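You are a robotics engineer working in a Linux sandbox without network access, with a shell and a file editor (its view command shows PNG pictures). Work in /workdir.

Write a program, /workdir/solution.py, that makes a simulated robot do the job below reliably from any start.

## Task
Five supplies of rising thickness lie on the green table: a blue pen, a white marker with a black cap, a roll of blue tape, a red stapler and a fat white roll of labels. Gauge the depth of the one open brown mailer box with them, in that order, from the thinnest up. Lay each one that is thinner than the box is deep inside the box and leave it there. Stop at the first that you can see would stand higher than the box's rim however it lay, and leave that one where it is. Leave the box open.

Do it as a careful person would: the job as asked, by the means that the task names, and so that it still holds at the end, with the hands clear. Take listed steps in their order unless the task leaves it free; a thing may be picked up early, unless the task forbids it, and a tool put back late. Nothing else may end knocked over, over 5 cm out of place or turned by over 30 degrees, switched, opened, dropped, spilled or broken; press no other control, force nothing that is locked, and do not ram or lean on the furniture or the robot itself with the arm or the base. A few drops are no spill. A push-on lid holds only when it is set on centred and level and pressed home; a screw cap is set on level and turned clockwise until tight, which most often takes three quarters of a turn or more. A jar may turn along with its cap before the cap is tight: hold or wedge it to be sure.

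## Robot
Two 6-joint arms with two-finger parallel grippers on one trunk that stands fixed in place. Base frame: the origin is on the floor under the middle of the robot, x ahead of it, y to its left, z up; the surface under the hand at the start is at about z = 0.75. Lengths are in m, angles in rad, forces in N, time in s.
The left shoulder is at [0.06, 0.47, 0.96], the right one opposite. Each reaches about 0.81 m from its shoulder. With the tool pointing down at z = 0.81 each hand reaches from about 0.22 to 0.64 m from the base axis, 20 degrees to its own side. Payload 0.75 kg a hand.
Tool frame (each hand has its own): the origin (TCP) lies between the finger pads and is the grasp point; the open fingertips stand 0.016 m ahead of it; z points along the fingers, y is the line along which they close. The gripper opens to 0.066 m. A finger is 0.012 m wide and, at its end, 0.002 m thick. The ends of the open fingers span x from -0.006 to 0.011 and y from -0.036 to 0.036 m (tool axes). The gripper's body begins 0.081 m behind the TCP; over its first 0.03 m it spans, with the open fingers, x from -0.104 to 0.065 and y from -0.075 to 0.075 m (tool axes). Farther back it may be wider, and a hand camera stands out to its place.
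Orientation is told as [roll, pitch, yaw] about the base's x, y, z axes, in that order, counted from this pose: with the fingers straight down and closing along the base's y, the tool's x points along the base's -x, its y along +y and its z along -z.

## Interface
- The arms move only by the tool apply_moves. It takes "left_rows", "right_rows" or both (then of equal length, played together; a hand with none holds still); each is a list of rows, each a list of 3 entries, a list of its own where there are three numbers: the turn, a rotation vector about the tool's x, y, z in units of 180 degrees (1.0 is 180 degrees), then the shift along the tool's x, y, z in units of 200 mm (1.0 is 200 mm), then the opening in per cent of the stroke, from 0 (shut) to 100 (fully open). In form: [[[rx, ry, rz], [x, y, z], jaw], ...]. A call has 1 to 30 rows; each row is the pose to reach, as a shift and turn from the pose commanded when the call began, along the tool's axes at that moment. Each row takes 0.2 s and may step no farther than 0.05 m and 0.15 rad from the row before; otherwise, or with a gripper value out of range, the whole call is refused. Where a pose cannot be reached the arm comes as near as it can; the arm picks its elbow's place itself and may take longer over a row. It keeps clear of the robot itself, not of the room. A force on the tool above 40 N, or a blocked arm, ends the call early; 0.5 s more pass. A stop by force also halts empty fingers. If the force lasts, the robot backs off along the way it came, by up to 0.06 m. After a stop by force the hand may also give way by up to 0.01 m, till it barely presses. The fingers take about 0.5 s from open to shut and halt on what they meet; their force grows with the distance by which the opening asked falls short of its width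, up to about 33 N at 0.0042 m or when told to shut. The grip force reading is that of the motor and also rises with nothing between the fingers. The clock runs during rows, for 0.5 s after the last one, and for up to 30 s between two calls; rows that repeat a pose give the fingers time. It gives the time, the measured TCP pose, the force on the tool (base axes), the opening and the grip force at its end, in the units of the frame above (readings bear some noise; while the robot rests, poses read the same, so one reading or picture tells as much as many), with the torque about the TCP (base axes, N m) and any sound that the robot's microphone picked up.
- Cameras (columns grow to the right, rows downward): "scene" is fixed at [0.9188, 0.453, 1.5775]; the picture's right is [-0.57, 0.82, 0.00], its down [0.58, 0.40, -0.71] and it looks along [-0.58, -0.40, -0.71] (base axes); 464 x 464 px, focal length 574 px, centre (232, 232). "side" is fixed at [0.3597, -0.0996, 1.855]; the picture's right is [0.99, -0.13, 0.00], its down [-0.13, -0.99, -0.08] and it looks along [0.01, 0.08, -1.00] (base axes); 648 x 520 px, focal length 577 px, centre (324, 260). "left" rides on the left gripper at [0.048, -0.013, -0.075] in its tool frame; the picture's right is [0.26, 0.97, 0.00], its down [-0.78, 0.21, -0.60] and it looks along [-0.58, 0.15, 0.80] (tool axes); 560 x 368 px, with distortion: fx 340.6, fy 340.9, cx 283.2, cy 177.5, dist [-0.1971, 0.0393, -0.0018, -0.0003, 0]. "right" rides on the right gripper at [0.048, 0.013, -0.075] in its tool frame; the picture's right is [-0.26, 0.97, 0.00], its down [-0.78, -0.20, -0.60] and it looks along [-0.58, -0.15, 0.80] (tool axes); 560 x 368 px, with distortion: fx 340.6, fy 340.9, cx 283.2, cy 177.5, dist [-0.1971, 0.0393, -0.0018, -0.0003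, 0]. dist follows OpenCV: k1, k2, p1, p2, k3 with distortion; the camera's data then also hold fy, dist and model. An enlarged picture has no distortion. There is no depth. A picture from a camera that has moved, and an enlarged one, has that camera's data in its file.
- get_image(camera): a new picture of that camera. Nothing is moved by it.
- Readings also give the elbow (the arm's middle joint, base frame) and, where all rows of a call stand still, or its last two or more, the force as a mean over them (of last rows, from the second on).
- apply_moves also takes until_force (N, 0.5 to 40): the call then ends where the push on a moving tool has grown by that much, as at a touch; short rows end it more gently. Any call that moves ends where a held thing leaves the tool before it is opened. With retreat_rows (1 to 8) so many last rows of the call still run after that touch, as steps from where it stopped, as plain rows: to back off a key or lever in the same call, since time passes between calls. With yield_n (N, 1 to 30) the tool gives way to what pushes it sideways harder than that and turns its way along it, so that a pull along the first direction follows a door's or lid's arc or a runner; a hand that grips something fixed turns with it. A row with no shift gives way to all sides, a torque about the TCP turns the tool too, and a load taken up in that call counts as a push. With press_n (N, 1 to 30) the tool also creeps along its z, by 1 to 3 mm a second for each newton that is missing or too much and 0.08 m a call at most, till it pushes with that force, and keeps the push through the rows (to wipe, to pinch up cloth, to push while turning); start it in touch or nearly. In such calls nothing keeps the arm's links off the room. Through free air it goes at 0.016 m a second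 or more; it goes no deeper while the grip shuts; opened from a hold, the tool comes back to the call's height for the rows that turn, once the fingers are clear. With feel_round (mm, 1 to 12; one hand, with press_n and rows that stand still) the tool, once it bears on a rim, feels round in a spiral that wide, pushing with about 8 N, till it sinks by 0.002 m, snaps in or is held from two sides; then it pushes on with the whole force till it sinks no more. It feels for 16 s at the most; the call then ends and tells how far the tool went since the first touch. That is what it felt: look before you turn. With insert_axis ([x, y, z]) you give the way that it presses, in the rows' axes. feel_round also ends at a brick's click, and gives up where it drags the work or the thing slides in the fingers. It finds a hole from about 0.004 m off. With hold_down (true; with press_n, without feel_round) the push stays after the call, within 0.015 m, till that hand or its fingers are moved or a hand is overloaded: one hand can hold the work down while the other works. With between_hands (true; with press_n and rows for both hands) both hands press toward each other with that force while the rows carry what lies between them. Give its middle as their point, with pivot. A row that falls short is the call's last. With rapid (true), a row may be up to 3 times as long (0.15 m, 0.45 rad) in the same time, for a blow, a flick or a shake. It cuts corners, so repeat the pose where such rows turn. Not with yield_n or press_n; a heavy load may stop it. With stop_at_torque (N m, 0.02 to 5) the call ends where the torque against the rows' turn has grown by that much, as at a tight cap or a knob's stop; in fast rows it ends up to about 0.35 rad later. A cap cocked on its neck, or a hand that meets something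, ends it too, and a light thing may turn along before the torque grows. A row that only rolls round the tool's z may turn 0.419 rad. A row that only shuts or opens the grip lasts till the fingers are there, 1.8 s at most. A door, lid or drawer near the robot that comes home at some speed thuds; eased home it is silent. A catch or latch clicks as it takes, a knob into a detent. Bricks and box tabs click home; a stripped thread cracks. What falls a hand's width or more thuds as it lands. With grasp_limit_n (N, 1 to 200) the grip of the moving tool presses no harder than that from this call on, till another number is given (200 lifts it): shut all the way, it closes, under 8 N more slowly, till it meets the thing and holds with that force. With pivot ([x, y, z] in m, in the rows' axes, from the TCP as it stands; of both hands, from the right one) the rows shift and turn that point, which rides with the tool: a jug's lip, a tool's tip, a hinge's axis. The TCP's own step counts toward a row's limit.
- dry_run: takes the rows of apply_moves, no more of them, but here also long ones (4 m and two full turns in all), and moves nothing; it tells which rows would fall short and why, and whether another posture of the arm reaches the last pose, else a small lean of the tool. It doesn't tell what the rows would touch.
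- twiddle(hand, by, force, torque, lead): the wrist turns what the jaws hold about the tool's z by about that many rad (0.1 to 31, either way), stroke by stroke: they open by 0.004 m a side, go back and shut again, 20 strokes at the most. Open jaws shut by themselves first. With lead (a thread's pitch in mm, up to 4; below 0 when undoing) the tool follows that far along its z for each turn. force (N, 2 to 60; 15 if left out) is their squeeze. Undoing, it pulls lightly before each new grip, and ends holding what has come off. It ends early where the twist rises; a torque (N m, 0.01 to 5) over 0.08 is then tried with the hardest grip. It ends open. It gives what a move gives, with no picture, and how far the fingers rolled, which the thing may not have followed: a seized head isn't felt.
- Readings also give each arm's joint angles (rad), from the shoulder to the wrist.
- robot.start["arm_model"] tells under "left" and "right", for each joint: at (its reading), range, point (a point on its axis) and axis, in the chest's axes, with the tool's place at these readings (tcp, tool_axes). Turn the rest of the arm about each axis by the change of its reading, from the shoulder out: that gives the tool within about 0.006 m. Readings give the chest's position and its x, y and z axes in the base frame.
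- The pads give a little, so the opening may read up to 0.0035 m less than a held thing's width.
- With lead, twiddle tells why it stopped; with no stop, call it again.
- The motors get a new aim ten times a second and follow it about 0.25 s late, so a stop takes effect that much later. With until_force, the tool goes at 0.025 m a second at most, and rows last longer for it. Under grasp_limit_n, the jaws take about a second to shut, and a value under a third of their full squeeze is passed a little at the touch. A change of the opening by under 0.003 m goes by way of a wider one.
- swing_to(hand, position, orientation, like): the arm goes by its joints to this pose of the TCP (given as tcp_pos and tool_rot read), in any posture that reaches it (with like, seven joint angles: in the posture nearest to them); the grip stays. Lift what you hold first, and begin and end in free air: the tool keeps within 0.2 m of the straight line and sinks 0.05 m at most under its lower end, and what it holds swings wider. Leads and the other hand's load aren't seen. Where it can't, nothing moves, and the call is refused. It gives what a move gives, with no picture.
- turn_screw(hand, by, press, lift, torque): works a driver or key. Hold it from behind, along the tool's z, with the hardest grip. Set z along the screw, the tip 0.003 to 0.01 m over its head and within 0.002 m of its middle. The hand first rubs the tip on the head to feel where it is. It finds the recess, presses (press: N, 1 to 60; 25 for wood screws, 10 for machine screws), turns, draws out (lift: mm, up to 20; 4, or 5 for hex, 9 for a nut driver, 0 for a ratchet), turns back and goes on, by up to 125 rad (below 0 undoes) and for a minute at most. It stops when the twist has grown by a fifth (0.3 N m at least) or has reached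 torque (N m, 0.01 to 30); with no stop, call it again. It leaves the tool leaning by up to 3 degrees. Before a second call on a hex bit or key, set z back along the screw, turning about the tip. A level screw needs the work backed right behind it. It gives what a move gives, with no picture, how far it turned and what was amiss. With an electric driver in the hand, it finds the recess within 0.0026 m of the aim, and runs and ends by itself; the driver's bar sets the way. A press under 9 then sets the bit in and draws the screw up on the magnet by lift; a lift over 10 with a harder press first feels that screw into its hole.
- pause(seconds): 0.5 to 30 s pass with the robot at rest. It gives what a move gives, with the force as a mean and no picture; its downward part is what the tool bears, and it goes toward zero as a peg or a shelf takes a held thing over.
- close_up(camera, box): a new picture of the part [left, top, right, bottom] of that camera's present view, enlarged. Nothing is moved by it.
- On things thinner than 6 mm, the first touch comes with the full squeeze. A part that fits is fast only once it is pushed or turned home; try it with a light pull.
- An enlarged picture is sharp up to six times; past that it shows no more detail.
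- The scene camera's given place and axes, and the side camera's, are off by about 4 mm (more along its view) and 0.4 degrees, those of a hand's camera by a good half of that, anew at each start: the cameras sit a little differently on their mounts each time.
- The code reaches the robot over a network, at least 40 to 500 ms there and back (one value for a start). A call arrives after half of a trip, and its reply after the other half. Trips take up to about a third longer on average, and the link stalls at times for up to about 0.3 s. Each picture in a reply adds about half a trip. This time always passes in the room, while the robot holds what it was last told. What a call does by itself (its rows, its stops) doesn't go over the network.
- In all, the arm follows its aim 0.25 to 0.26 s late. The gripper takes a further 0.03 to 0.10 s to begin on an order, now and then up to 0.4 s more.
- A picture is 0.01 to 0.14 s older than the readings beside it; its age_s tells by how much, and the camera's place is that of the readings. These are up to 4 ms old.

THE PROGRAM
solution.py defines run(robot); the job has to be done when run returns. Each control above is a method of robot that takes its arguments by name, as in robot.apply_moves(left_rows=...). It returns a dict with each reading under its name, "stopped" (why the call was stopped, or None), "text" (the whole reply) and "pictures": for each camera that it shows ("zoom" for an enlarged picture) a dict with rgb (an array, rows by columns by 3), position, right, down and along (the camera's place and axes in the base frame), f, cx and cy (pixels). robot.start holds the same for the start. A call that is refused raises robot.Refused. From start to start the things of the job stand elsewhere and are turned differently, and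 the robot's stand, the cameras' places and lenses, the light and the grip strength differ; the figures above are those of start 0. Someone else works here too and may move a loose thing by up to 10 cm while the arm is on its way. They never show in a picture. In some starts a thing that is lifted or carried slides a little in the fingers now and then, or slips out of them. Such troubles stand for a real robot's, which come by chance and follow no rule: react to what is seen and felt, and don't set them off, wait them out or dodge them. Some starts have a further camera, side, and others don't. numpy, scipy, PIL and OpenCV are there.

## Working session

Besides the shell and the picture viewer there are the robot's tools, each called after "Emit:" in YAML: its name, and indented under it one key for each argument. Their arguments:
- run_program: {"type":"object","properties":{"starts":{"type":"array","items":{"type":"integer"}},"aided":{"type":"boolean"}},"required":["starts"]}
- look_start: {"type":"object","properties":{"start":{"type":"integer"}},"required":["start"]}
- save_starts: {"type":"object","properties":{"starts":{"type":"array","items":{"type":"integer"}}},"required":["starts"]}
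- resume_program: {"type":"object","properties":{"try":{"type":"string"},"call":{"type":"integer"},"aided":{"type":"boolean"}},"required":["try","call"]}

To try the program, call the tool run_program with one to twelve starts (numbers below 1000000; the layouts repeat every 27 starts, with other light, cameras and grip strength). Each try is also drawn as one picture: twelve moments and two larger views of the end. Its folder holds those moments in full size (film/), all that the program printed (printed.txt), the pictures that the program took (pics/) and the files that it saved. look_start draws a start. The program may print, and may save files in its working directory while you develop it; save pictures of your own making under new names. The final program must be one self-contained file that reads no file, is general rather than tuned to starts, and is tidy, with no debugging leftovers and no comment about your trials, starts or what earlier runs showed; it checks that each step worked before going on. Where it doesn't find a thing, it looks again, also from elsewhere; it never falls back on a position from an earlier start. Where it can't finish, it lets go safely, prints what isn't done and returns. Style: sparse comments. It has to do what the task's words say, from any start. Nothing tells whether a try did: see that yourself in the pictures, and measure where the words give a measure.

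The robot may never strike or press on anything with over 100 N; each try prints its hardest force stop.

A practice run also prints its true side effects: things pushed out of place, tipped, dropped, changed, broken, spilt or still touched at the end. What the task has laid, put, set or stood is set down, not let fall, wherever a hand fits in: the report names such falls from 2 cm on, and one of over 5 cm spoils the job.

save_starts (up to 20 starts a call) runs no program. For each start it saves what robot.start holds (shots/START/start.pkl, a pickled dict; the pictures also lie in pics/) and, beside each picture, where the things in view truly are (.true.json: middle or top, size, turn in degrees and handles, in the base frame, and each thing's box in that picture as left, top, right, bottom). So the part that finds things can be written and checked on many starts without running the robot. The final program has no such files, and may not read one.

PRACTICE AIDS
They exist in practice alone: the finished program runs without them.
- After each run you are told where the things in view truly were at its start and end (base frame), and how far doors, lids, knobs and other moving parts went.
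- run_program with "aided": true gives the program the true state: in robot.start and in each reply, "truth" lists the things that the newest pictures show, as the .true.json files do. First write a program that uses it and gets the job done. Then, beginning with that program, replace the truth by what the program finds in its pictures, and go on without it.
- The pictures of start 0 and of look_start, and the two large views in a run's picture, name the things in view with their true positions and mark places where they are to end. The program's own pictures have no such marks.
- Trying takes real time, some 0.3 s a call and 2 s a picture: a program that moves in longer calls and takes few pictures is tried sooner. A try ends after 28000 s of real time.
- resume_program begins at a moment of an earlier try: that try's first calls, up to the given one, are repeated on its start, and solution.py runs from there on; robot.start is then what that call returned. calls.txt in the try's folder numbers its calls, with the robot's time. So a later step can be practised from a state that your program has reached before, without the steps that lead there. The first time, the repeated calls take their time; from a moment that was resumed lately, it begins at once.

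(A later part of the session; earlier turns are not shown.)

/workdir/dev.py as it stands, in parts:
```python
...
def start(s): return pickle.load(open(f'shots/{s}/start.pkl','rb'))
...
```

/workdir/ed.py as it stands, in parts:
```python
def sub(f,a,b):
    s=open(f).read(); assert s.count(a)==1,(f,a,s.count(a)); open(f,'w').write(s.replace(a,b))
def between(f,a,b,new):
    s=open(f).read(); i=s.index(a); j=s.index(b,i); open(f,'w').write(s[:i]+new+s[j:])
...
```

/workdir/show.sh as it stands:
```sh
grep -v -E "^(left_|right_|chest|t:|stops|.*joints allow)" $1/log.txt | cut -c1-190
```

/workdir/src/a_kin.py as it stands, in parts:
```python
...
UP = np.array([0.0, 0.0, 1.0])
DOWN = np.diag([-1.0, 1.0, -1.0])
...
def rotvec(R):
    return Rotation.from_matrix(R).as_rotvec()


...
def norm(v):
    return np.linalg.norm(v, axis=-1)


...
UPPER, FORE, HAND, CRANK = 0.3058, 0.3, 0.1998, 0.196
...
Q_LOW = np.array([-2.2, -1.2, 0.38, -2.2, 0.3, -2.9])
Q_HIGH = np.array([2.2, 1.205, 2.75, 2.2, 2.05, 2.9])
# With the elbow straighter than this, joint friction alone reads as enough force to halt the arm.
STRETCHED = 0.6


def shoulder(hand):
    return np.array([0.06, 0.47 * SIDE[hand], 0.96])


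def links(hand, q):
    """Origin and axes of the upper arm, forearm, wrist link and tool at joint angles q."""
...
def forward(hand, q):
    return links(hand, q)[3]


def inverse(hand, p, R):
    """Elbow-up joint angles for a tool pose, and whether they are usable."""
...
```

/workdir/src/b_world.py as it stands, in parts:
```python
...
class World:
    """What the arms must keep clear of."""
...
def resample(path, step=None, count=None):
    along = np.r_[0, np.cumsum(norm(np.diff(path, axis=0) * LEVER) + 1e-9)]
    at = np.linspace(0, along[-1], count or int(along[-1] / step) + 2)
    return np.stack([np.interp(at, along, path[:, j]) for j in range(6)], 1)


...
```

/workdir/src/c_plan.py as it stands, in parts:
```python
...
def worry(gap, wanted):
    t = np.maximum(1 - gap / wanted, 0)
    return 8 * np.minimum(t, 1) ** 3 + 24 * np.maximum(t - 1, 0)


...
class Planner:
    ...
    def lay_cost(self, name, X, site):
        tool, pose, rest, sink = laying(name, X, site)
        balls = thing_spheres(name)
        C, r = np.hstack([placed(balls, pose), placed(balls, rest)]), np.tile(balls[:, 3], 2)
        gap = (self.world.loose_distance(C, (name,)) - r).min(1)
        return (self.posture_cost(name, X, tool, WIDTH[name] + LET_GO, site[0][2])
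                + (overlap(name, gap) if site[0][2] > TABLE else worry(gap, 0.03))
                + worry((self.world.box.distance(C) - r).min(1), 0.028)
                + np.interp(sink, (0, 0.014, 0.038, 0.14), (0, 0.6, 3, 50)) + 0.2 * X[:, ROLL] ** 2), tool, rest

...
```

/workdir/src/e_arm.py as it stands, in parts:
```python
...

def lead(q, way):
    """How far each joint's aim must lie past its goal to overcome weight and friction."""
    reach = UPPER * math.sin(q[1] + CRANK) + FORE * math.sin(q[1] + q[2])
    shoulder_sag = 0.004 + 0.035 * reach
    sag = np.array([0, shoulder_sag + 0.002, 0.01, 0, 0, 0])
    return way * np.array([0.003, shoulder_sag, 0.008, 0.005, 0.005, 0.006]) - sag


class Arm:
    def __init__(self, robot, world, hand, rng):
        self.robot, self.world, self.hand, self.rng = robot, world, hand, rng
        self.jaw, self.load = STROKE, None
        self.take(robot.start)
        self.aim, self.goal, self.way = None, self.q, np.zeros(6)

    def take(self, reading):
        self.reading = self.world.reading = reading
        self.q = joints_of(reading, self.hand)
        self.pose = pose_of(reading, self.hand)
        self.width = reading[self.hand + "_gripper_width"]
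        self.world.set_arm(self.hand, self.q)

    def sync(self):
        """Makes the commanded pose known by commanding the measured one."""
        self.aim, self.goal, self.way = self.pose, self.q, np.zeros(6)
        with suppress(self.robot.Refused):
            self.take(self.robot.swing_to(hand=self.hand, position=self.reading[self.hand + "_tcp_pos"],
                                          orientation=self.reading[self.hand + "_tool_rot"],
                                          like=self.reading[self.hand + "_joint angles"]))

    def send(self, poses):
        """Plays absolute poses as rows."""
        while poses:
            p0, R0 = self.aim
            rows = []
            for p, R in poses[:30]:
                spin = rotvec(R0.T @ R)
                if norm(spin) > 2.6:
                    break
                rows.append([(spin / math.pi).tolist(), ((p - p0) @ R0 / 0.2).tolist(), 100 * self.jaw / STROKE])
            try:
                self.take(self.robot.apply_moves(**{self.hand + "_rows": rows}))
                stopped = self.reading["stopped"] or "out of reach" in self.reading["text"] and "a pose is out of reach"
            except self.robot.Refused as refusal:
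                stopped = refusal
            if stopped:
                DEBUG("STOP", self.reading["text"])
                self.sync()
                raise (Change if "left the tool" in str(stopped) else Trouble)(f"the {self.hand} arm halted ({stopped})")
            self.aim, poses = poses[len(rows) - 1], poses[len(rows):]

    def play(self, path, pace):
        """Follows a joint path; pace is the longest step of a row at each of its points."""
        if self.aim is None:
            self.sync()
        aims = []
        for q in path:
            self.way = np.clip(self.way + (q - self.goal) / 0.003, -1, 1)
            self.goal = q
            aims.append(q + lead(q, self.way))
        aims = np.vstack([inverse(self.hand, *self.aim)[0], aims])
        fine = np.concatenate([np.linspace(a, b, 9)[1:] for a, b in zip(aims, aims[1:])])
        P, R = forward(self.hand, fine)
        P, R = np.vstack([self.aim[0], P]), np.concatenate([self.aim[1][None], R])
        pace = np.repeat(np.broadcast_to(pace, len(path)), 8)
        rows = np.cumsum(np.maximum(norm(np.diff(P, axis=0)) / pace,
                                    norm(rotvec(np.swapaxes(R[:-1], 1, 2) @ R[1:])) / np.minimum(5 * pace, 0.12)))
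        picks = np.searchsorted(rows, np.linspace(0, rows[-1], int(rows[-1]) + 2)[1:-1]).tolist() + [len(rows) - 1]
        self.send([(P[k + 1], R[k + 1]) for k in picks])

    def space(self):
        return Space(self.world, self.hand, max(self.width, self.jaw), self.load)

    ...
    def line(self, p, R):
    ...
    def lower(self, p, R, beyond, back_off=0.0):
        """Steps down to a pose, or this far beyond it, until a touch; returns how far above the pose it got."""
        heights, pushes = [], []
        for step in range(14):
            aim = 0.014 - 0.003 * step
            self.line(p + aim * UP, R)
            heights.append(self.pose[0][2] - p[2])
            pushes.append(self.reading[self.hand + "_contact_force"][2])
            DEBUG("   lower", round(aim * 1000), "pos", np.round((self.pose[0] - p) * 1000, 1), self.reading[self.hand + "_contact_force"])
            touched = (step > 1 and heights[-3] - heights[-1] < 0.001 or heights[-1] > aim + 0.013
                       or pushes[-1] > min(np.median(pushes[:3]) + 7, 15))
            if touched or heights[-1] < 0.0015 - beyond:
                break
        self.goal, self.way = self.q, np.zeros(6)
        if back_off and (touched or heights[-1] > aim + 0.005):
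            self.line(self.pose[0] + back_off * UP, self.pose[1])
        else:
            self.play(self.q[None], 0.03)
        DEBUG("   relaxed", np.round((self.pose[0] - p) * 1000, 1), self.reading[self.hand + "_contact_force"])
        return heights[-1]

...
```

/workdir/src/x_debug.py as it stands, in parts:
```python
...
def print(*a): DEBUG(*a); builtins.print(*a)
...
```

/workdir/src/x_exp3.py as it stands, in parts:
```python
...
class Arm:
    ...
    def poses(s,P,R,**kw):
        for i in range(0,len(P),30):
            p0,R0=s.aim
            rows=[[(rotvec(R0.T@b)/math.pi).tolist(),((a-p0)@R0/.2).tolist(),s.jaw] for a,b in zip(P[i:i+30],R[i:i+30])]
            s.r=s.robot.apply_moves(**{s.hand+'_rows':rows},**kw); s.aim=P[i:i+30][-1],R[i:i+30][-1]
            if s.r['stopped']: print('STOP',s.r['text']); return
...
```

```bash
cd /workdir && sh show.sh runs/017_start9 | grep -v -E "^   lower|^      \[|TEXT|^STOP|^stopped|spot (labels|tape)" | cut -c1-150 | head -110; cat t_plan.py
```

```text
box [ 0.681 -0.016] [ 95.4 113. ] 0.0793 0.53 True | err [ -4. -12.] 0.4 lid 114.4
The box is 79 mm deep: it takes the pen, marker, tape, stapler.
===== pen
go left room [  -8.  125.   91. 1012.] ends [ -8. 119.] len 426 True
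go right room [  -0.  127.   79. 1012.] ends [-0. 91.] len 564 True
box [ 0.682 -0.017] [ 95.5 113. ] 0.079 0.56 False | err [ -3. -13.] 0.5 lid 114.4
  spot stapler [ 0.24  -0.3    5.476  0.75 ] 1.2 | err [ -7. -12.] 1 tilt 0 z [0.75, 0.782]
  spot marker [ 0.402 -0.093  2.907  0.75 ] 1.06 | err [-4. -8.] -1 tilt 0 z [0.75, 0.768]
  spot pen [0.306 0.071 0.245 0.75 ] 1.41 | err [-7. -5.] -1 tilt 0 z [0.75, 0.76]
   plan stapler [ 0.182  0.782  0.857  0.716  0.007 -0.416  0.     0.126  0.121  0.015 -2.593 -0.6    0.026] 10.21
   plan tape [-0.22   0.884 -0.845  0.599  0.     0.429  1.245 -0.163 -0.137  0.01   2.622  0.473  0.529] 12.69
   plan marker [ 0.149  0.329 -0.483  0.     0.028 -0.233  0.    -0.204  0.096  0.051 -2.658 -0.631 -0.068] 18.68
   plan pen [-0.623 -0.196 -0.378  0.     0.01  -0.451  0.     0.01  -0.16   0.026 -1.421 -0.244  0.46 ] 19.7
   plan stapler [ 0.182  1.     0.857  0.716  0.009 -0.45   0.     0.126  0.121  0.013 -2.571 -0.6    0.032] 10.63
   plan tape [-0.507  0.377 -0.965  0.797  0.     0.375  0.445 -0.091 -0.131  0.01   2.696  0.531  0.586] 14.37
   plan marker [ 0.082  0.894 -0.464  0.     0.045 -0.227  0.    -0.06   0.095  0.052 -2.646 -0.637 -0.091] 16.78
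   plan pen [-0.683  0.761 -0.769  0.     0.05  -0.091  0.    -0.162 -0.131  0.02  -1.265 -0.699  0.5  ] 16.28
   relay pen [ 0.713  0.     0.917  0.     0.     0.021  0.    -0.    -0.06  -0.011  1.355  0.     0.   ] 0.0
go left room [  45.   40.   71. 1012.] ends [119.  72.] len 618 True
  follow pen [ -0.8 -37.7  17.4   4.4] 0.05 0.75 | err [11.  5.] 15 tilt 54 z [0.746, 0.762]
Trying again: the pen is not where it was seen.
go left room [  57.   84.   70. 1012.] ends [ 57. 119.] len 591 True
box [ 0.681 -0.017] [ 95.5 113. ] 0.0792 0.56 False | err [ -4. -13.] 0.5 lid 114.4
  spot stapler [ 0.24  -0.3    5.475  0.75 ] 1.4 | err [ -7. -12.] 1 tilt 0 z [0.75, 0.782]
  spot marker [ 0.402 -0.093  2.908  0.75 ] 1.25 | err [-4. -8.] -1 tilt 0 z [0.75, 0.768]
  spot pen [0.287 0.021 0.277 0.75 ] 1.47 | err [-7. -7.] -0 tilt 54 z [0.746, 0.762]
   plan stapler [ 0.182  1.     0.857  0.716  0.007 -0.438  0.     0.1    0.121  0.013 -2.56  -0.599  0.055] 10.83
   plan tape [-0.415  0.454  0.783  0.798  0.     0.244 -2.523 -0.183 -0.139  0.007  2.634  0.638  0.571] 14.24
   plan marker [ 0.082  1.    -0.464  0.     0.044 -0.278  0.     0.009  0.095  0.047 -2.642 -0.633 -0.079] 16.67
   plan pen [-0.683 -1.    -0.769  0.     0.05  -0.243  0.    -0.126 -0.13   0.018 -1.124 -0.634  0.39 ] 15.76
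go right room [  39.   38.   77. 1012.] ends [91. 39.] len 753 True
  follow pen [16.1 10.7  3.5  1.9] 0.5 0.5 | err [9. 4.] 3 tilt 54 z [0.746, 0.762]
   relaxed [1.1 1.7 2. ] [-8.5, -18.8, -1.5]
  width 0.0078 short 1.5
   in hand [ 3.98 -2.63  2.33 -0.01  0.04] [-0.1  -0.1  -0.05 -0.04 -0.01  0.28  0.25  0.25  0.25  0.29  0.25  0.    0.    0.    0.  ]
  lay at [ 0.681 -0.117  0.27   0.753] sink 0.038
go right room [19. 39.  8. 19.] ends [24. 19.] len 1380 True
box [ 0.681 -0.012] [ 95.4 112.9] 0.0789 0.48 False | err [-4. -8.] 0.4 lid 114.4
   in hand [ 0.04 -0.52  0.8  -0.28  0.  ] [-0.07  0.23  0.24  0.29  0.29  0.28  0.31  0.3   0.25  0.16  0.04 -0.03 -0.02 -0.04 -0.05]
  swing -0.28 0.31 planned slope -0.63 | err [ 9. 10.] 9 tilt 92 z [0.849, 0.941]
go right room [ 4. 36.  8. 22.] ends [19.  4.] len 279 True
   relaxed [-1.6  1.1 -2.6] [-3.2, -1.4, 0.2]
  before release 0.0078 | err [ 8. 12.] 9 tilt 91 z [0.753, 0.845]
  follow pen [ 0.  -0.1  8.2 -3. ] 0.0 0.0 | err [-4. -5.] 15 tilt 72 z [0.752, 0.766]
go right room [   3.   76.   25. 1012.] ends [ 3. 91.] len 1317 True
box [ 0.683 -0.021] [ 95.  115.8] 0.0794 0.55 False | err [ -4. -12.] -0.0 lid 115.9
  spot stapler [ 0.24  -0.3    5.474  0.75 ] 1.42 | err [ -7. -12.] 1 tilt 0 z [0.75, 0.782]
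  spot marker [ 0.402 -0.093  2.908  0.75 ] 1.31 | err [-4. -8.] -1 tilt 0 z [0.75, 0.768]
  spot pen [ 0.683 -0.119  0.163  0.75 ] 0.82 | err [-2. -7.] 0 tilt 72 z [0.752, 0.766]
===== marker
box [ 0.683 -0.021] [ 95.  115.8] 0.0793 0.55 False | err [ -4. -12.] 0.0 lid 115.9
  spot stapler [ 0.24  -0.3    5.477  0.75 ] 1.4 | err [ -7. -12.] 1 tilt 0 z [0.75, 0.782]
  spot marker [ 0.402 -0.093  2.906  0.75 ] 1.31 | err [-4. -8.] -1 tilt 0 z [0.75, 0.768]
  spot pen [ 0.683 -0.119  0.166  0.75 ] 0.82 | err [-2. -7.] 1 tilt 72 z [0.752, 0.766]
   plan stapler [ 0.718  0.796 -0.599  0.927 -0.009  0.438  0.    -0.092  0.121  0.013  0.608  0.6   -0.074] 12.23
   plan tape [-0.415  1.     0.783  0.798  0.     0.168 -1.519 -0.1   -0.14   0.006  2.62   0.687  0.554] 13.52
   plan marker [ 0.082  1.    -0.464  0.     0.045 -0.191  0.     0.089  0.096  0.054 -2.616 -0.672 -0.072] 17.74
   relay marker [-0.538  0.    -0.627  0.     0.001  0.162  0.     0.    -0.065 -0.007 -1.002  0.     0.   ] 0.01
go right room [  32.   40.   86. 1012.] ends [73. 32.] len 672 True
  follow marker [ 8.9 12.5  5.4 -2.1] 0.53 0.65 | err [5. 4.] 4 tilt 0 z [0.75, 0.768]
   relaxed [2.6 0.5 0.7] [-5.7, -7.2, -1.5]
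  width 0.0154 short 0.8
   in hand [-2.86 -1.43  1.42  0.   -0.01] [0.11 0.13 0.12 0.12 0.12 0.35 0.35 0.35 0.34 0.35 0.34 0.09 0.09 0.09 0.09]
  lay at [ 0.288  0.003 -1.002  0.75 ] sink 0.0
go right room [26. 38. 70. 69.] ends [26. 49.] len 519 True
box [ 0.684 -0.021] [ 95.1 115.8] 0.0794 0.52 False | err [ -3. -12.] 0.1 lid 115.9
   in hand [-4.4   0.69  1.31 -0.02  0.01] [-0.06 -0.08  0.    0.19  0.19  0.2   0.2   0.23  0.22  0.15 -0.01 -0.08 -0.08 -0.08 -0.13]
  swing -0.02 0.23 planned slope 0.0 | err [-5. 13.] 4 tilt 8 z [0.844, 0.881]
go right room [49. 33. 71. 97.] ends [49. 50.] len 75 True
   relaxed [-0.7  0.3 -3.2] [-6.1, -10.0, -0.9]
  before release 0.0153 | err [-3.  8.] 5 tilt 2 z [0.75, 0.769]
  follow marker [ 6.9 -9.7 -2.1 -3.1] 0.47 0.71 | err [ 4. -2.] 3 tilt 0 z [0.75, 0.768]
go right room [  46.   21.   71. 1012.] ends [50. 73.] len 678 True
box [ 0.683 -0.021] [ 95.  115.8] 0.0794 0.55 False | err [ -4. -12.] 0.0 lid 115.9
  spot stapler [ 0.24  -0.3    5.474  0.75 ] 1.4 | err [ -7. -12.] 1 tilt 0 z [0.75, 0.782]
  spot marker [ 0.284 -0.01   5.184  0.75 ] 1.51 | err [-7. -5.] -1 tilt 0 z [0.75, 0.768]
  spot pen [ 0.683 -0.119  0.169  0.75 ] 0.83 | err [-2. -7.] 1 tilt 72 z [0.752, 0.766]
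   plan stapler [ 0.176  0.172 -0.372  0.218 -0.008  0.429  0.     0.15   0.121  0.014  0.61   0.6   -0.057] 11.97
   plan tape [-0.377  0.685 -0.761  0.821  0.     0.354  3.666 -0.091 -0.137  0.009  2.589  0.519  0.456] 13.2
   plan marker [ 0.906 -0.983 -0.745  0.     0.045 -0.247  0.     0.     0.095  0.054  3.663 -0.628 -0.075] 16.44
go left room [  46.   39.  111. 1012.] ends [101.  63.] len 648 True
  follow marker [ 5.  -6.6 -0.1  3. ] 0.32 0.44 | err [ -2. -12.] -1 tilt 0 z [0.75, 0.768]
   relaxed [-0.5 -0.6  6.7] [4.0, -6.7, 5.0]
  width 0.0189 short 6.4
   in hand [ 9.22  1.79 -0.96 -0.01  0.02] [-0.1  -0.1  -0.04 -0.03 -0.04  0.19  0.2   0.19  0.2   0.19  0.2   0.16 -0.05 -0.05 -0.05]
  lay at [ 0.632  0.047 -0.908  0.753] sink 0.038
go left room [11. 43. -2. 20.] ends [67. 11.] len 1260 True
box [ 0.684 -0.021] [ 94.9 115.9] 0.0798 0.45 False | err [ -3. -12.] -0.1 lid 115.9
   in hand [-2.28  0.14 -0.19 -0.09  0.01] [0.04 0.06 0.06 0.1  0.09 0.02 0.14 0.13 0.13 0.1  0.1  0.07 0.1  0.09 0.05]
  swing -0.09 0.14 planned slope -0.63 | err [ 16. -14.] 1 tilt 56 z [0.83, 0.932]
go left room [-3. 34. -2. 35.] ends [11. -3.] len 339 True
   relaxed [-2.  -1.2  0.9] [5.6, -3.2, -2.0]
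  before release 0.0166 | err [ 18. -14.] 3 tilt 52 z [0.749, 0.842]
  follow marker [-0.   0.  16.6 -3. ] 0.0 0.0 | err [16. -8.] 20 tilt 36 z [0.749, 0.776]
go left room [  -2.   66.   20. 1012.] ends [ -2. 101.] len 2187 True
box [ 0.684 -0.021] [ 94.7 117.1] 0.0788 0.54 False | err [ -3. -12.] -0.3 lid 117.1
  spot stapler [ 0.24  -0.3    5.475  0.75 ] 1.41 | err [ -7. -12.] 1 tilt 0 z [0.75, 0.782]
  spot marker [0.614 0.049 5.317 0.75 ] 1.37 | err [-2. -6.] -0 tilt 36 z [0.749, 0.776]
  spot pen [ 0.683 -0.119  0.166  0.75 ] 0.84 | err [-2. -7.] 1 tilt 72 z [0.752, 0.766]
===== tape
box [ 0.684 -0.021] [ 94.7 117.1] 0.0792 0.54 False | err [ -3. -12.] -0.3 lid 117.1
  spot stapler [ 0.24  -0.3    5.474  0.75 ] 1.41 | err [ -7. -12.] 1 tilt 0 z [0.75, 0.782]
  spot marker [0.614 0.049 5.317 0.75 ] 1.41 | err [-2. -6.] -0 tilt 36 z [0.749, 0.776]
  spot pen [ 0.683 -0.119  0.166  0.75 ] 0.84 | err [-2. -7.] 1 tilt 72 z [0.752, 0.766]
   plan stapler [ 0.176  1.    -0.372  0.218 -0.007  0.408  0.     0.081  0.123  0.02   0.598  0.6    0.025] 12.28
   plan tape [-0.377  1.    -0.761  0.821  0.     0.231  2.742 -0.066 -0.139  0.009  2.565  0.648  0.463] 12.95
   relay tape [ 0.124  0.     0.99  -0.647  0.    -0.002  3.17   0.    -0.029 -0.017 -1.954  0.     0.   ] 0.0
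go left room [  46.   39.  108. 1012.] ends [94. 79.] len 555 True
  follow tape [ 3.6 -1.4  0.  -4.8] 0.66 0.67 | err [-2. -7.] 0 tilt 0 z [0.75, 0.775]
   relaxed [ 2.1 -1.6  1.5] [-3.7, 3.7, 4.6]
from lib import *
import lib
VERBOSE[0]=False
rng=np.random.default_rng(0)
for s in [int(a) for a in sys.argv[1:]]:
    W=World(); W.box=truebox(s); T=truth(s)
    for n in ORDER:
        if NAMES[n] in T: W.things[n]=flat_pose(*T[NAMES[n]]['centre'][:2],math.radians(T[NAMES[n]]['yaw']))
    V=views(s); map_table(W,[V['side'],V['scene']])
    for h in SIDE: W.set_arm(h,inverse(h,np.array([0.05,0.2*SIDE[h],0.97]),turn(2,-SIDE[h]*1.57)@DOWN)[0])
    P=Planner(W,rng); t=time.time(); names=list(ORDER[:4]); print('==',s,np.degrees(W.box.state[2]).round())
    for k,n in enumerate(names):
        Y,site=P.plan(names[k:])
        X=P.plans[n]; h=hand_of(X); tool,pose,rest,sink=laying(n,X,P.site()); q,ok=inverse(h,*tool)
        C,r=arm_spheres(h,q[None],tool_spheres(h,WIDTH[n]+LET_GO)); Q=local(C[0],W.box.pose); Q[:,0]=abs(Q[:,0])
        a=(Box.body_distance(Q)-r).min(); b=(Box.lid_distance(Q,W.box.state[3])-r).min()
        B=thing_spheres(n); gap=(placed(B,pose)[:,2]-B[:,3]).min()-FLOOR; near=(W.loose_distance(placed(B,rest),(n,))-B[:,3]).min()
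        pc=P.pick_cost(n,Y[None],W.things[n])[0]
        print(f'{n:8s}{h:6s} wall {a*1e3:3.0f} lid {b*1e3:3.0f} sink {sink*1e3:3.0f} gap {gap*1e3:2.0f} near {near*1e3:3.0f} e {q[2]:.2f} val {P.values[n]:5.2f} lv {int(X[LEVEL]>0)} u {X[ALONG]*1000:3.0f} lean {X[LEAN]:5.2f} sl {X[SLOPE]:5.2f} ro {X[ROLL]:5.2f} | pick {pc:5.2f} tilt {Y[TILT]:5.2f} {"RELAY" if X[RELAY]>0 else ""}',flush=True)
        W.things[n]=rest
    print('   time',round(time.time()-t))
```

View /workdir/runs/017_start9/film.png

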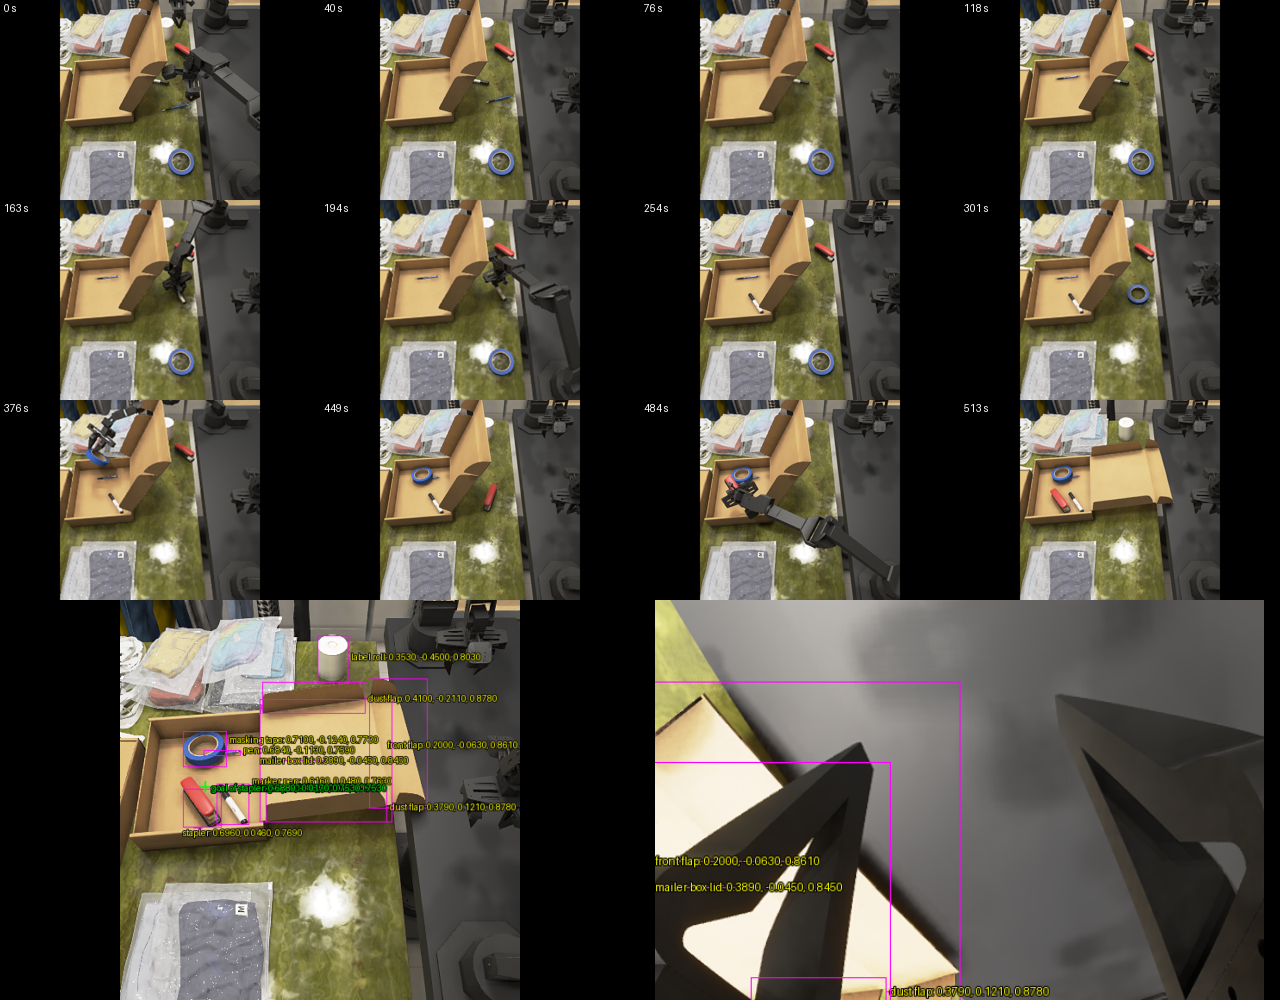

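```bash
cd /workdir && diff src_014/b_world.py src/b_world.py; diff src_014/c_plan.py src/c_plan.py | grep -n -i -E "q\[:, 2\]|margin|beyond"; cat ed.py
```

```text
142c142
<         return np.minimum(self.box.distance(P), slab(P, (-0.3, -0.6, 0), (0.18, 0.6, TABLE + 0.083)) + 0.006)
---
>         return np.minimum(self.box.distance(P), slab(P, (-0.3, -0.6, 0), (0.18, 0.6, TABLE + 0.083)) + 0.003)
212,213c212,213
<         return (fixed - r, loose + 0.008 - r[:n], self_clearance(self.hand, q)[:, None] + 0.015,
<                 self.swing_gaps(q) + 0.012)
---
>         own = np.c_[self_clearance(self.hand, q) + 0.015, 0.2 * (q[:, 2] - STRETCHED)]
>         return fixed - r, loose + 0.008 - r[:n], own, self.swing_gaps(q) + 0.012
73:<             beyond = norm(p - HAND * R[..., 2] - shoulder(hand)) - (UPPER + FORE - 0.012)
75:>             beyond = norm(p - HAND * R[..., 2] - shoulder(hand)) - (UPPER + FORE)
77:<                           + 0.5 * worry(np.delete(margin, 2, 1).min(1), 0.15) + worry(margin[:, 2] + 0.1, 0.1)
78:<                           + np.maximum(beyond, 0) ** 1.5 * 1500
80:>                           + 0.5 * worry(np.delete(margin, 2, 1).min(1), 0.15) + worry(Q_HIGH[2] + 0.1 - q[:, 2], 0.1)
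81:>                           + worry(q[:, 2] - STRETCHED, 0.24) + 300 * np.maximum(beyond, 0)
def sub(f,a,b):
    s=open(f).read(); assert s.count(a)==1,(f,a,s.count(a)); open(f,'w').write(s.replace(a,b))
def between(f,a,b,new):
    s=open(f).read(); i=s.index(a); j=s.index(b,i); open(f,'w').write(s[:i]+new+s[j:])
K,W,P,S,A,J,X=['/workdir/src/'+n+'.py' for n in ('a_kin','b_world','c_plan','d_see','e_arm','f_job','x_debug')]
```

```bash
cd /workdir && cat > e1.py <<'EOF'
from ed import *
sub(K, '''# With the elbow straighter than this, joint friction alone reads as enough force to halt the arm.
STRETCHED = 0.6
''', '')
sub(W, "0.2 * (q[:, 2] - STRETCHED)]", "0.2 * (q[:, 2] - Q_LOW[2]) + 0.005]")
sub(P, "worry(q[:, 2] - STRETCHED, 0.24)", "worry(margin[:, 2] - 0.02, 0.22)")
sub(P, "(0, 0.014, 0.038, 0.14), (0, 0.6, 3, 50)", "(0, 0.014, 0.044, 0.14), (0, 0.6, 3.6, 50)")
between(A, "def lead(q, way):", "class Arm:", '''STRETCHED = 1.0
WEIGHT = {"tape": 0.7, "stapler": 2.3}


def strokes(path, way):
    """Joint goals along a path, the way each joint last turned, and the index of the path point for each.

    On a stretched arm, friction reads as enough force to halt it if shoulder and elbow turn opposite ways.
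    There they take turns instead, in short strokes up and down during which both push the same way.
    """
    goal, rows = path[0], []
    for k, q in enumerate(path[1:], 1):
        turned = np.clip(way + (q - goal) / 0.003, -1, 1)
        if q[2] < STRETCHED:
            stroke = 1 if way[1] > 0 else -1
            behind = np.maximum(stroke * (goal - q)[1:3], 0) @ (0.7, 0.4)
            if behind > (0.003 if stroke > 0 or k == len(path) - 1 else 0.011):
                stroke = -stroke
            turned[1:3] = stroke
            if (way[1:3] != stroke).any():
                rows.append((goal, np.r_[way[0], turned[1:3], way[3:]], k))
            q = np.r_[q[0], stroke * np.maximum(stroke * q[1:3], stroke * goal[1:3]), q[3:]]
        goal, way = q, turned
        rows.append((goal, way, k))
    return map(np.array, zip(*rows))


''')
between(A, "    def sync(self):", "    def send(", '''    def lead(self, q, way):
        """How far each joint's aim must lie past its goal to overcome weight and friction."""
        reach = UPPER * np.sin(q[:, 1] + CRANK) + FORE * np.sin(q[:, 1] + q[:, 2])
        weight = WEIGHT.get(self.load and self.load[0], 0)
        friction = np.tile([0.003, 0.004, 0.008, 0.005, 0.005, 0.006], (len(q), 1))
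        friction[:, 1] += (0.035 + 0.003 * weight) * reach
        sag = np.outer(0.006 + (0.035 + 0.009 * weight) * reach, np.eye(6)[1]) + (0.01 + 0.002 * weight) * np.eye(6)[2]
        return way * friction - sag

    def sync(self):
        """Makes the commanded pose known by commanding one in which the arm stays as it is."""
        self.goal, self.way = self.q, np.zeros(6)
        p, R = forward(self.hand, self.q + self.lead(self.q[None], 0)[0])
        try:
            self.take(self.robot.swing_to(hand=self.hand, position=p.tolist(),
                                          orientation=Rotation.from_matrix(R @ DOWN).as_euler("xyz").tolist(),
                                          like=self.reading[self.hand + "_joint angles"]))
            self.aim = self.pose if self.reading["stopped"] else (p, R)
        except self.robot.Refused:
            self.aim = self.pose

''')
between(A, "        aims = []\n", "        fine = ", '''        goals, ways, index = strokes(np.vstack([self.goal, path]), self.way)
        pace = np.broadcast_to(pace, len(path))[index - 1]
        pace[:-1][index[:-1] == index[1:]] = 0.022
        self.goal, self.way = goals[-1], ways[-1]
        aims = np.vstack([inverse(self.hand, *self.aim)[0], goals + self.lead(goals, ways)])
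''')
sub(A, "pace = np.repeat(np.broadcast_to(pace, len(path)), 8)", "pace = np.repeat(pace, 8)")
sub(A, '''        heights, pushes = [], []
        for step in range(14):
            aim = 0.014 - 0.003 * step
            self.line(p + aim * UP, R)
''', '''        outward = p - HAND * R[:, 2] - shoulder(self.hand)
        slant = max(0.05 - outward[2] / norm(outward), 0) * (self.goal[2] < STRETCHED)
        up, heights, pushes = UP + slant * outward / norm(outward), [], []
        for step in range(14):
            aim = 0.014 - 0.003 * step
            self.line(p + aim * up, R)
''')
sub(A, '''        self.goal, self.way = self.q, np.zeros(6)
        if back_off and (touched or heights[-1] > aim + 0.005):
            self.line(self.pose[0] + back_off * UP, self.pose[1])
        else:
            self.play(self.q[None], 0.03)
''', '''        self.goal, self.way = self.q, np.zeros(6)
        if back_off and (touched or heights[-1] > aim + 0.005):
            self.line(self.pose[0] + back_off * up, self.pose[1])
        else:
            self.send([forward(self.hand, self.q + self.lead(self.q[None], 0)[0])])
''')
EOF
python e1.py && sed -n 1,125p src/e_arm.py
```

```text
# ---------------------------------------------------------------- motion

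class Trouble(Exception):
    """A step did not go as planned; the job looks again and retries."""


class Change(Trouble):
    """Something is no longer where it was; the pose that was tried is not to blame."""


class Missing(Trouble):
    """A thing is nowhere to be seen."""


STRETCHED = 1.0
WEIGHT = {"tape": 0.7, "stapler": 2.3}


def strokes(path, way):
    """Joint goals along a path, the way each joint last turned, and the index of the path point for each.

    On a stretched arm, friction reads as enough force to halt it if shoulder and elbow turn opposite ways.
    There they take turns instead, in short strokes up and down during which both push the same way.
    """
    goal, rows = path[0], []
    for k, q in enumerate(path[1:], 1):
        turned = np.clip(way + (q - goal) / 0.003, -1, 1)
        if q[2] < STRETCHED:
            stroke = 1 if way[1] > 0 else -1
            behind = np.maximum(stroke * (goal - q)[1:3], 0) @ (0.7, 0.4)
            if behind > (0.003 if stroke > 0 or k == len(path) - 1 else 0.011):
                stroke = -stroke
            turned[1:3] = stroke
            if (way[1:3] != stroke).any():
                rows.append((goal, np.r_[way[0], turned[1:3], way[3:]], k))
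            q = np.r_[q[0], stroke * np.maximum(stroke * q[1:3], stroke * goal[1:3]), q[3:]]
        goal, way = q, turned
        rows.append((goal, way, k))
    return map(np.array, zip(*rows))


class Arm:
    def __init__(self, robot, world, hand, rng):
        self.robot, self.world, self.hand, self.rng = robot, world, hand, rng
        self.jaw, self.load = STROKE, None
        self.take(robot.start)
        self.aim, self.goal, self.way = None, self.q, np.zeros(6)

    def take(self, reading):
        self.reading = self.world.reading = reading
        self.q = joints_of(reading, self.hand)
        self.pose = pose_of(reading, self.hand)
        self.width = reading[self.hand + "_gripper_width"]
        self.world.set_arm(self.hand, self.q)

    def lead(self, q, way):
        """How far each joint's aim must lie past its goal to overcome weight and friction."""
        reach = UPPER * np.sin(q[:, 1] + CRANK) + FORE * np.sin(q[:, 1] + q[:, 2])
        weight = WEIGHT.get(self.load and self.load[0], 0)
        friction = np.tile([0.003, 0.004, 0.008, 0.005, 0.005, 0.006], (len(q), 1))
        friction[:, 1] += (0.035 + 0.003 * weight) * reach
        sag = np.outer(0.006 + (0.035 + 0.009 * weight) * reach, np.eye(6)[1]) + (0.01 + 0.002 * weight) * np.eye(6)[2]
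        return way * friction - sag

    def sync(self):
        """Makes the commanded pose known by commanding one in which the arm stays as it is."""
        self.goal, self.way = self.q, np.zeros(6)
        p, R = forward(self.hand, self.q + self.lead(self.q[None], 0)[0])
        try:
            self.take(self.robot.swing_to(hand=self.hand, position=p.tolist(),
                                          orientation=Rotation.from_matrix(R @ DOWN).as_euler("xyz").tolist(),
                                          like=self.reading[self.hand + "_joint angles"]))
            self.aim = self.pose if self.reading["stopped"] else (p, R)
        except self.robot.Refused:
            self.aim = self.pose

    def send(self, poses):
        """Plays absolute poses as rows."""
        while poses:
            p0, R0 = self.aim
            rows = []
            for p, R in poses[:30]:
                spin = rotvec(R0.T @ R)
                if norm(spin) > 2.6:
                    break
                rows.append([(spin / math.pi).tolist(), ((p - p0) @ R0 / 0.2).tolist(), 100 * self.jaw / STROKE])
            try:
                self.take(self.robot.apply_moves(**{self.hand + "_rows": rows}))
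                stopped = self.reading["stopped"] or "out of reach" in self.reading["text"] and "a pose is out of reach"
            except self.robot.Refused as refusal:
                stopped = refusal
            if stopped:
                DEBUG("STOP", self.reading["text"])
                self.sync()
                raise (Change if "left the tool" in str(stopped) else Trouble)(f"the {self.hand} arm halted ({stopped})")
            self.aim, poses = poses[len(rows) - 1], poses[len(rows):]

    def play(self, path, pace):
        """Follows a joint path; pace is the longest step of a row at each of its points."""
        if self.aim is None:
            self.sync()
        goals, ways, index = strokes(np.vstack([self.goal, path]), self.way)
        pace = np.broadcast_to(pace, len(path))[index - 1]
        pace[:-1][index[:-1] == index[1:]] = 0.022
        self.goal, self.way = goals[-1], ways[-1]
        aims = np.vstack([inverse(self.hand, *self.aim)[0], goals + self.lead(goals, ways)])
        fine = np.concatenate([np.linspace(a, b, 9)[1:] for a, b in zip(aims, aims[1:])])
        P, R = forward(self.hand, fine)
        P, R = np.vstack([self.aim[0], P]), np.concatenate([self.aim[1][None], R])
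        pace = np.repeat(pace, 8)
        rows = np.cumsum(np.maximum(norm(np.diff(P, axis=0)) / pace,
                                    norm(rotvec(np.swapaxes(R[:-1], 1, 2) @ R[1:])) / np.minimum(5 * pace, 0.12)))
        picks = np.searchsorted(rows, np.linspace(0, rows[-1], int(rows[-1]) + 2)[1:-1]).tolist() + [len(rows) - 1]
        self.send([(P[k + 1], R[k + 1]) for k in picks])

    def space(self):
        return Space(self.world, self.hand, max(self.width, self.jaw), self.load)

    def go(self, p, R):
        space = self.space()
        q, reachable = inverse(self.hand, p, R)
        path = route(space, self.goal, np.clip(q, Q_LOW, Q_HIGH), self.rng)
        if path is None:
```

```bash
cd /workdir && cat > e2.py <<'EOF'
from ed import *
between(A, "def strokes(path, way):", "class Arm:", '''def strokes(path, way, paces):
    """Joint goals along a path, each with the way its joints last turned and its pace, in separate strokes.

    On a stretched arm, friction reads as enough force to halt it if shoulder and elbow turn opposite ways.
    There they take turns instead, in short strokes up and down during which both push the same way.
    """
    goal, parts = path[0], [[]]
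    for k, (q, pace) in enumerate(zip(path[1:], paces), 2):
        turned = np.clip(way + (q - goal) / 0.003, -1, 1)
        if q[2] < STRETCHED:
            down = 1 if way[1] > 0 else -1
            due = down * (q - goal)[1:3] * (0.7, 0.4)
            if due.min() < -(0.0003 if due.max() <= 0 else 0.003 if down > 0 or k == len(path) else 0.011):
                down = -down
            turned[1:3] = down
            if (way[1:3] != down).any():
                parts.append([(goal, np.r_[way[0], down, down, way[3:]], 0.022)])
            q = np.r_[q[0], down * np.maximum(down * q[1:3], down * goal[1:3]), q[3:]]
        goal, way = q, turned
        parts[-1].append((goal, way, pace))
    return [[np.array(column) for column in zip(*part)] for part in parts if part]


def spaced(hand, start, aims, paces):
    """Tool poses for rows that lead from a pose through these joint aims, each within its pace."""
    aims = np.vstack([inverse(hand, *start)[0], aims])
    P, R = forward(hand, np.concatenate([np.linspace(a, b, 9)[1:] for a, b in zip(aims, aims[1:])]))
    shifts = norm(np.diff(P, axis=0, prepend=start[0][None]))
    turns = norm(rotvec(np.swapaxes(np.concatenate([start[1][None], R[:-1]]), 1, 2) @ R))
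    pace = np.repeat(paces, 8)
    rows = np.cumsum(np.maximum(shifts / pace, turns / np.minimum(5 * pace, 0.12)))
    picks = np.searchsorted(rows, np.linspace(0, rows[-1], int(rows[-1]) + 2)[1:-1]).tolist() + [-1]
    return [(P[k], R[k]) for k in picks]


''')
between(A, "        goals, ways, index = ", "    def space(self):", '''        poses = [self.aim]
        for goals, ways, paces in strokes(np.vstack([self.goal, path]), self.way, np.broadcast_to(pace, len(path))):
            poses += spaced(self.hand, poses[-1], goals + self.lead(goals, ways), paces)
            self.goal, self.way = goals[-1], ways[-1]
        self.send(poses[1:])

''')
sub(A, "self.send([forward(self.hand, self.q + self.lead(self.q[None], 0)[0])])", "self.send(spaced(self.hand, self.aim, self.q + self.lead(self.q[None], 0), 0.03))")
EOF
python e2.py && cat > src/x_fric.py <<'EOF'

import pickle, builtins
def DEBUG(*a):
    if a[0] == 'STOP': a = [l for l in a[1].split('\n') if l.startswith('stopped') or 'reach' in l]
    with open('log.txt', 'a') as f: builtins.print(*a, file=f)
def Jw(hand,q):
    p0=links(hand,q)[1][0]
    return np.array([(links(hand,q+1e-5*np.eye(6)[j])[1][0]-p0)/1e-5 for j in range(3)]).T
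def run(robot):
    np.set_printoptions(suppress=True, linewidth=200, precision=3)
    hand = 'right'
    r = robot.pause(seconds=0.5)
    robot.start.update({k: v for k, v in r.items() if k != 'pictures'})
    arm = Arm(robot, World(), hand, None); arm.jaw = 0; arm.load = ('stapler', None)
    def note(tag, cmd):
        F = np.array(arm.reading[hand + '_contact_force'])
        DEBUG(tag, 't', arm.reading['t'], 'q', arm.q[1:3], 'err', ((cmd - arm.q) * 1000).round(), 'tcp', ((arm.pose[0] - forward(hand, cmd)[0]) * 1000).round(), 'tau', (Jw(hand, arm.q).T @ F).round(1), 'F', round(float(norm(F)), 1), arm.way[1:3])
    q0 = arm.q.copy(); E = np.eye(6)
    note('start', q0); arm.sync(); note('sync', q0)
    def to(tag, ds, de, pace):
        q = q0 + ds * E[1] + de * E[2]
        try: arm.play(resample(np.array([arm.goal, q]), 0.003)[1:], pace)
        except Trouble: DEBUG('STOPPED')
        note(tag, q)
    for pace in (0.01, 0.02, 0.036):
        to('up', -0.06, 0, pace)
        to('retract', -0.25, 0.32, pace)
        to('extend', -0.03, 0, pace)
        to('extend', 0.07, -0.2, pace)
        to('extend', 0.1, -0.29, pace)
        to('up', 0.02, -0.27, pace)
        to('retract', -0.15, 0, pace)
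        to('down', -0.02, -0.05, pace)
        to('down', 0.0, -0.0, pace)
EOF
cat src/a_kin.py src/b_world.py src/e_arm.py src/x_fric.py > solution.py; python -c "import solution"
```

```text
(no output)
```

Emit:
resume_program:
  try: "017_start3"
  call: 311

```text
start 3: the program ran to its end; ended at 718 s after 51 calls; force stops 21, the hardest at 40 N; side effects: stapler arm is still touched; picture: runs/020_start3/film.png
truly, at the start (base frame, m): pen middle [0.329, 0.115, 0.755], turned -45.0 degrees; mailer box top [0.67, -0.006, 0.753], turned 89.0 degrees; marker pen middle [0.408, -0.096, 0.759], turned 179.0 degrees; masking tape middle [0.37, 0.3, 0.762], turned 114.0 degrees; stapler middle [0.304, -0.224, 0.766], turned -15.0 degrees; mailer box lid middle [0.463, -0.001, 0.97], turned to 112.2 degrees (shut 0.0, open 112.0); front flap middle [0.395, 0.0, 1.148], turned to 90.0 degrees (shut 0.0, open 90.0); dust flap middle [0.491, -0.169, 0.981], turned to 0.0 degrees (shut 0.0, open 60.0); stapler arm middle [0.305, -0.224, 0.791], turned to -0.0 degrees (shut 0.0, open 9.0); dust flap middle [0.498, 0.165, 0.981], turned to 0.0 degrees (shut 0.0, open 60.0); label roll middle [0.37, -0.369, 0.803], turned -90.0 degrees; mailer box middle [0.669, -0.006, 0.792], turned 89.0 degrees
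truly, at the end (base frame, m): pen middle [0.642, 0.106, 0.758], turned 6.0 degrees; mailer box top [0.67, -0.006, 0.753], turned 89.0 degrees; marker pen middle [0.635, 0.07, 0.761], turned -165.0 degrees; masking tape middle [0.682, 0.08, 0.776], turned -177.0 degrees; stapler middle [0.737, -0.04, 0.893], turned 45.0 degrees; stapler arm middle [0.739, -0.035, 0.918], turned to -0.0 degrees (shut 0.0, open 9.0); mailer box middle [0.669, -0.006, 0.792], turned 89.0 degrees; dust flap middle [0.49, -0.169, 0.981], turned to -0.0 degrees (shut 0.0, open 60.0); mailer box lid middle [0.461, -0.001, 0.97], turned to 112.7 degrees (shut 0.0, open 112.0); front flap middle [0.923, 0.116, 0.793], turned to 0.0 degrees (shut 0.0, open 90.0); dust flap middle [0.497, 0.165, 0.981], turned to 0.5 degrees (shut 0.0, open 60.0); ribbon middle [1.011, -0.125, 0.751]; bagged black top middle [0.657, -0.384, 0.764], turned -92.0 degrees; bagged grey top middle [0.629, -0.391, 0.783], turned -91.0 degrees; bagged light blue top middle [0.639, -0.42, 0.798], turned -96.0 degrees; dust flap middle [1.073, -0.051, 0.798], turned to 0.0 degrees (shut 0.0, open 60.0)
truly, parts that move: mailer box lid turns from 0 (shut) to 112 (open) degrees: 112.2 at the start, 112.2 to 112.7 on the way, 112.7 at the end; front flap turns from 0 (shut) to 90 (open) degrees: 90 at the start, 0 to 90 on the way, 0 at the end; dust flap turns from 0 (shut) to 60 (open) degrees: 0 at the start, 0 to 0 on the way, 0 at the end; stapler arm turns from 0 (shut) to 9 (open) degrees: -0 at the start, -0 to -0 on the way, -0 at the end; dust flap turns from 0 (shut) to 60 (open) degrees: 0 at the start, 0 to 0 on the way, 0 at the end; dust flap turns from 0 (shut) to 60 (open) degrees: -0 at the start, -0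 to -0 on the way, -0 at the end; dust flap turns from 0 (shut) to 60 (open) degrees: 0.5 at the start, 0.5 to 0.5 on the way, 0.5 at the end; front flap turns from 0 (shut) to 90 (open) degrees: 0 at the start, 0 to 0 on the way, 0 at the end
```

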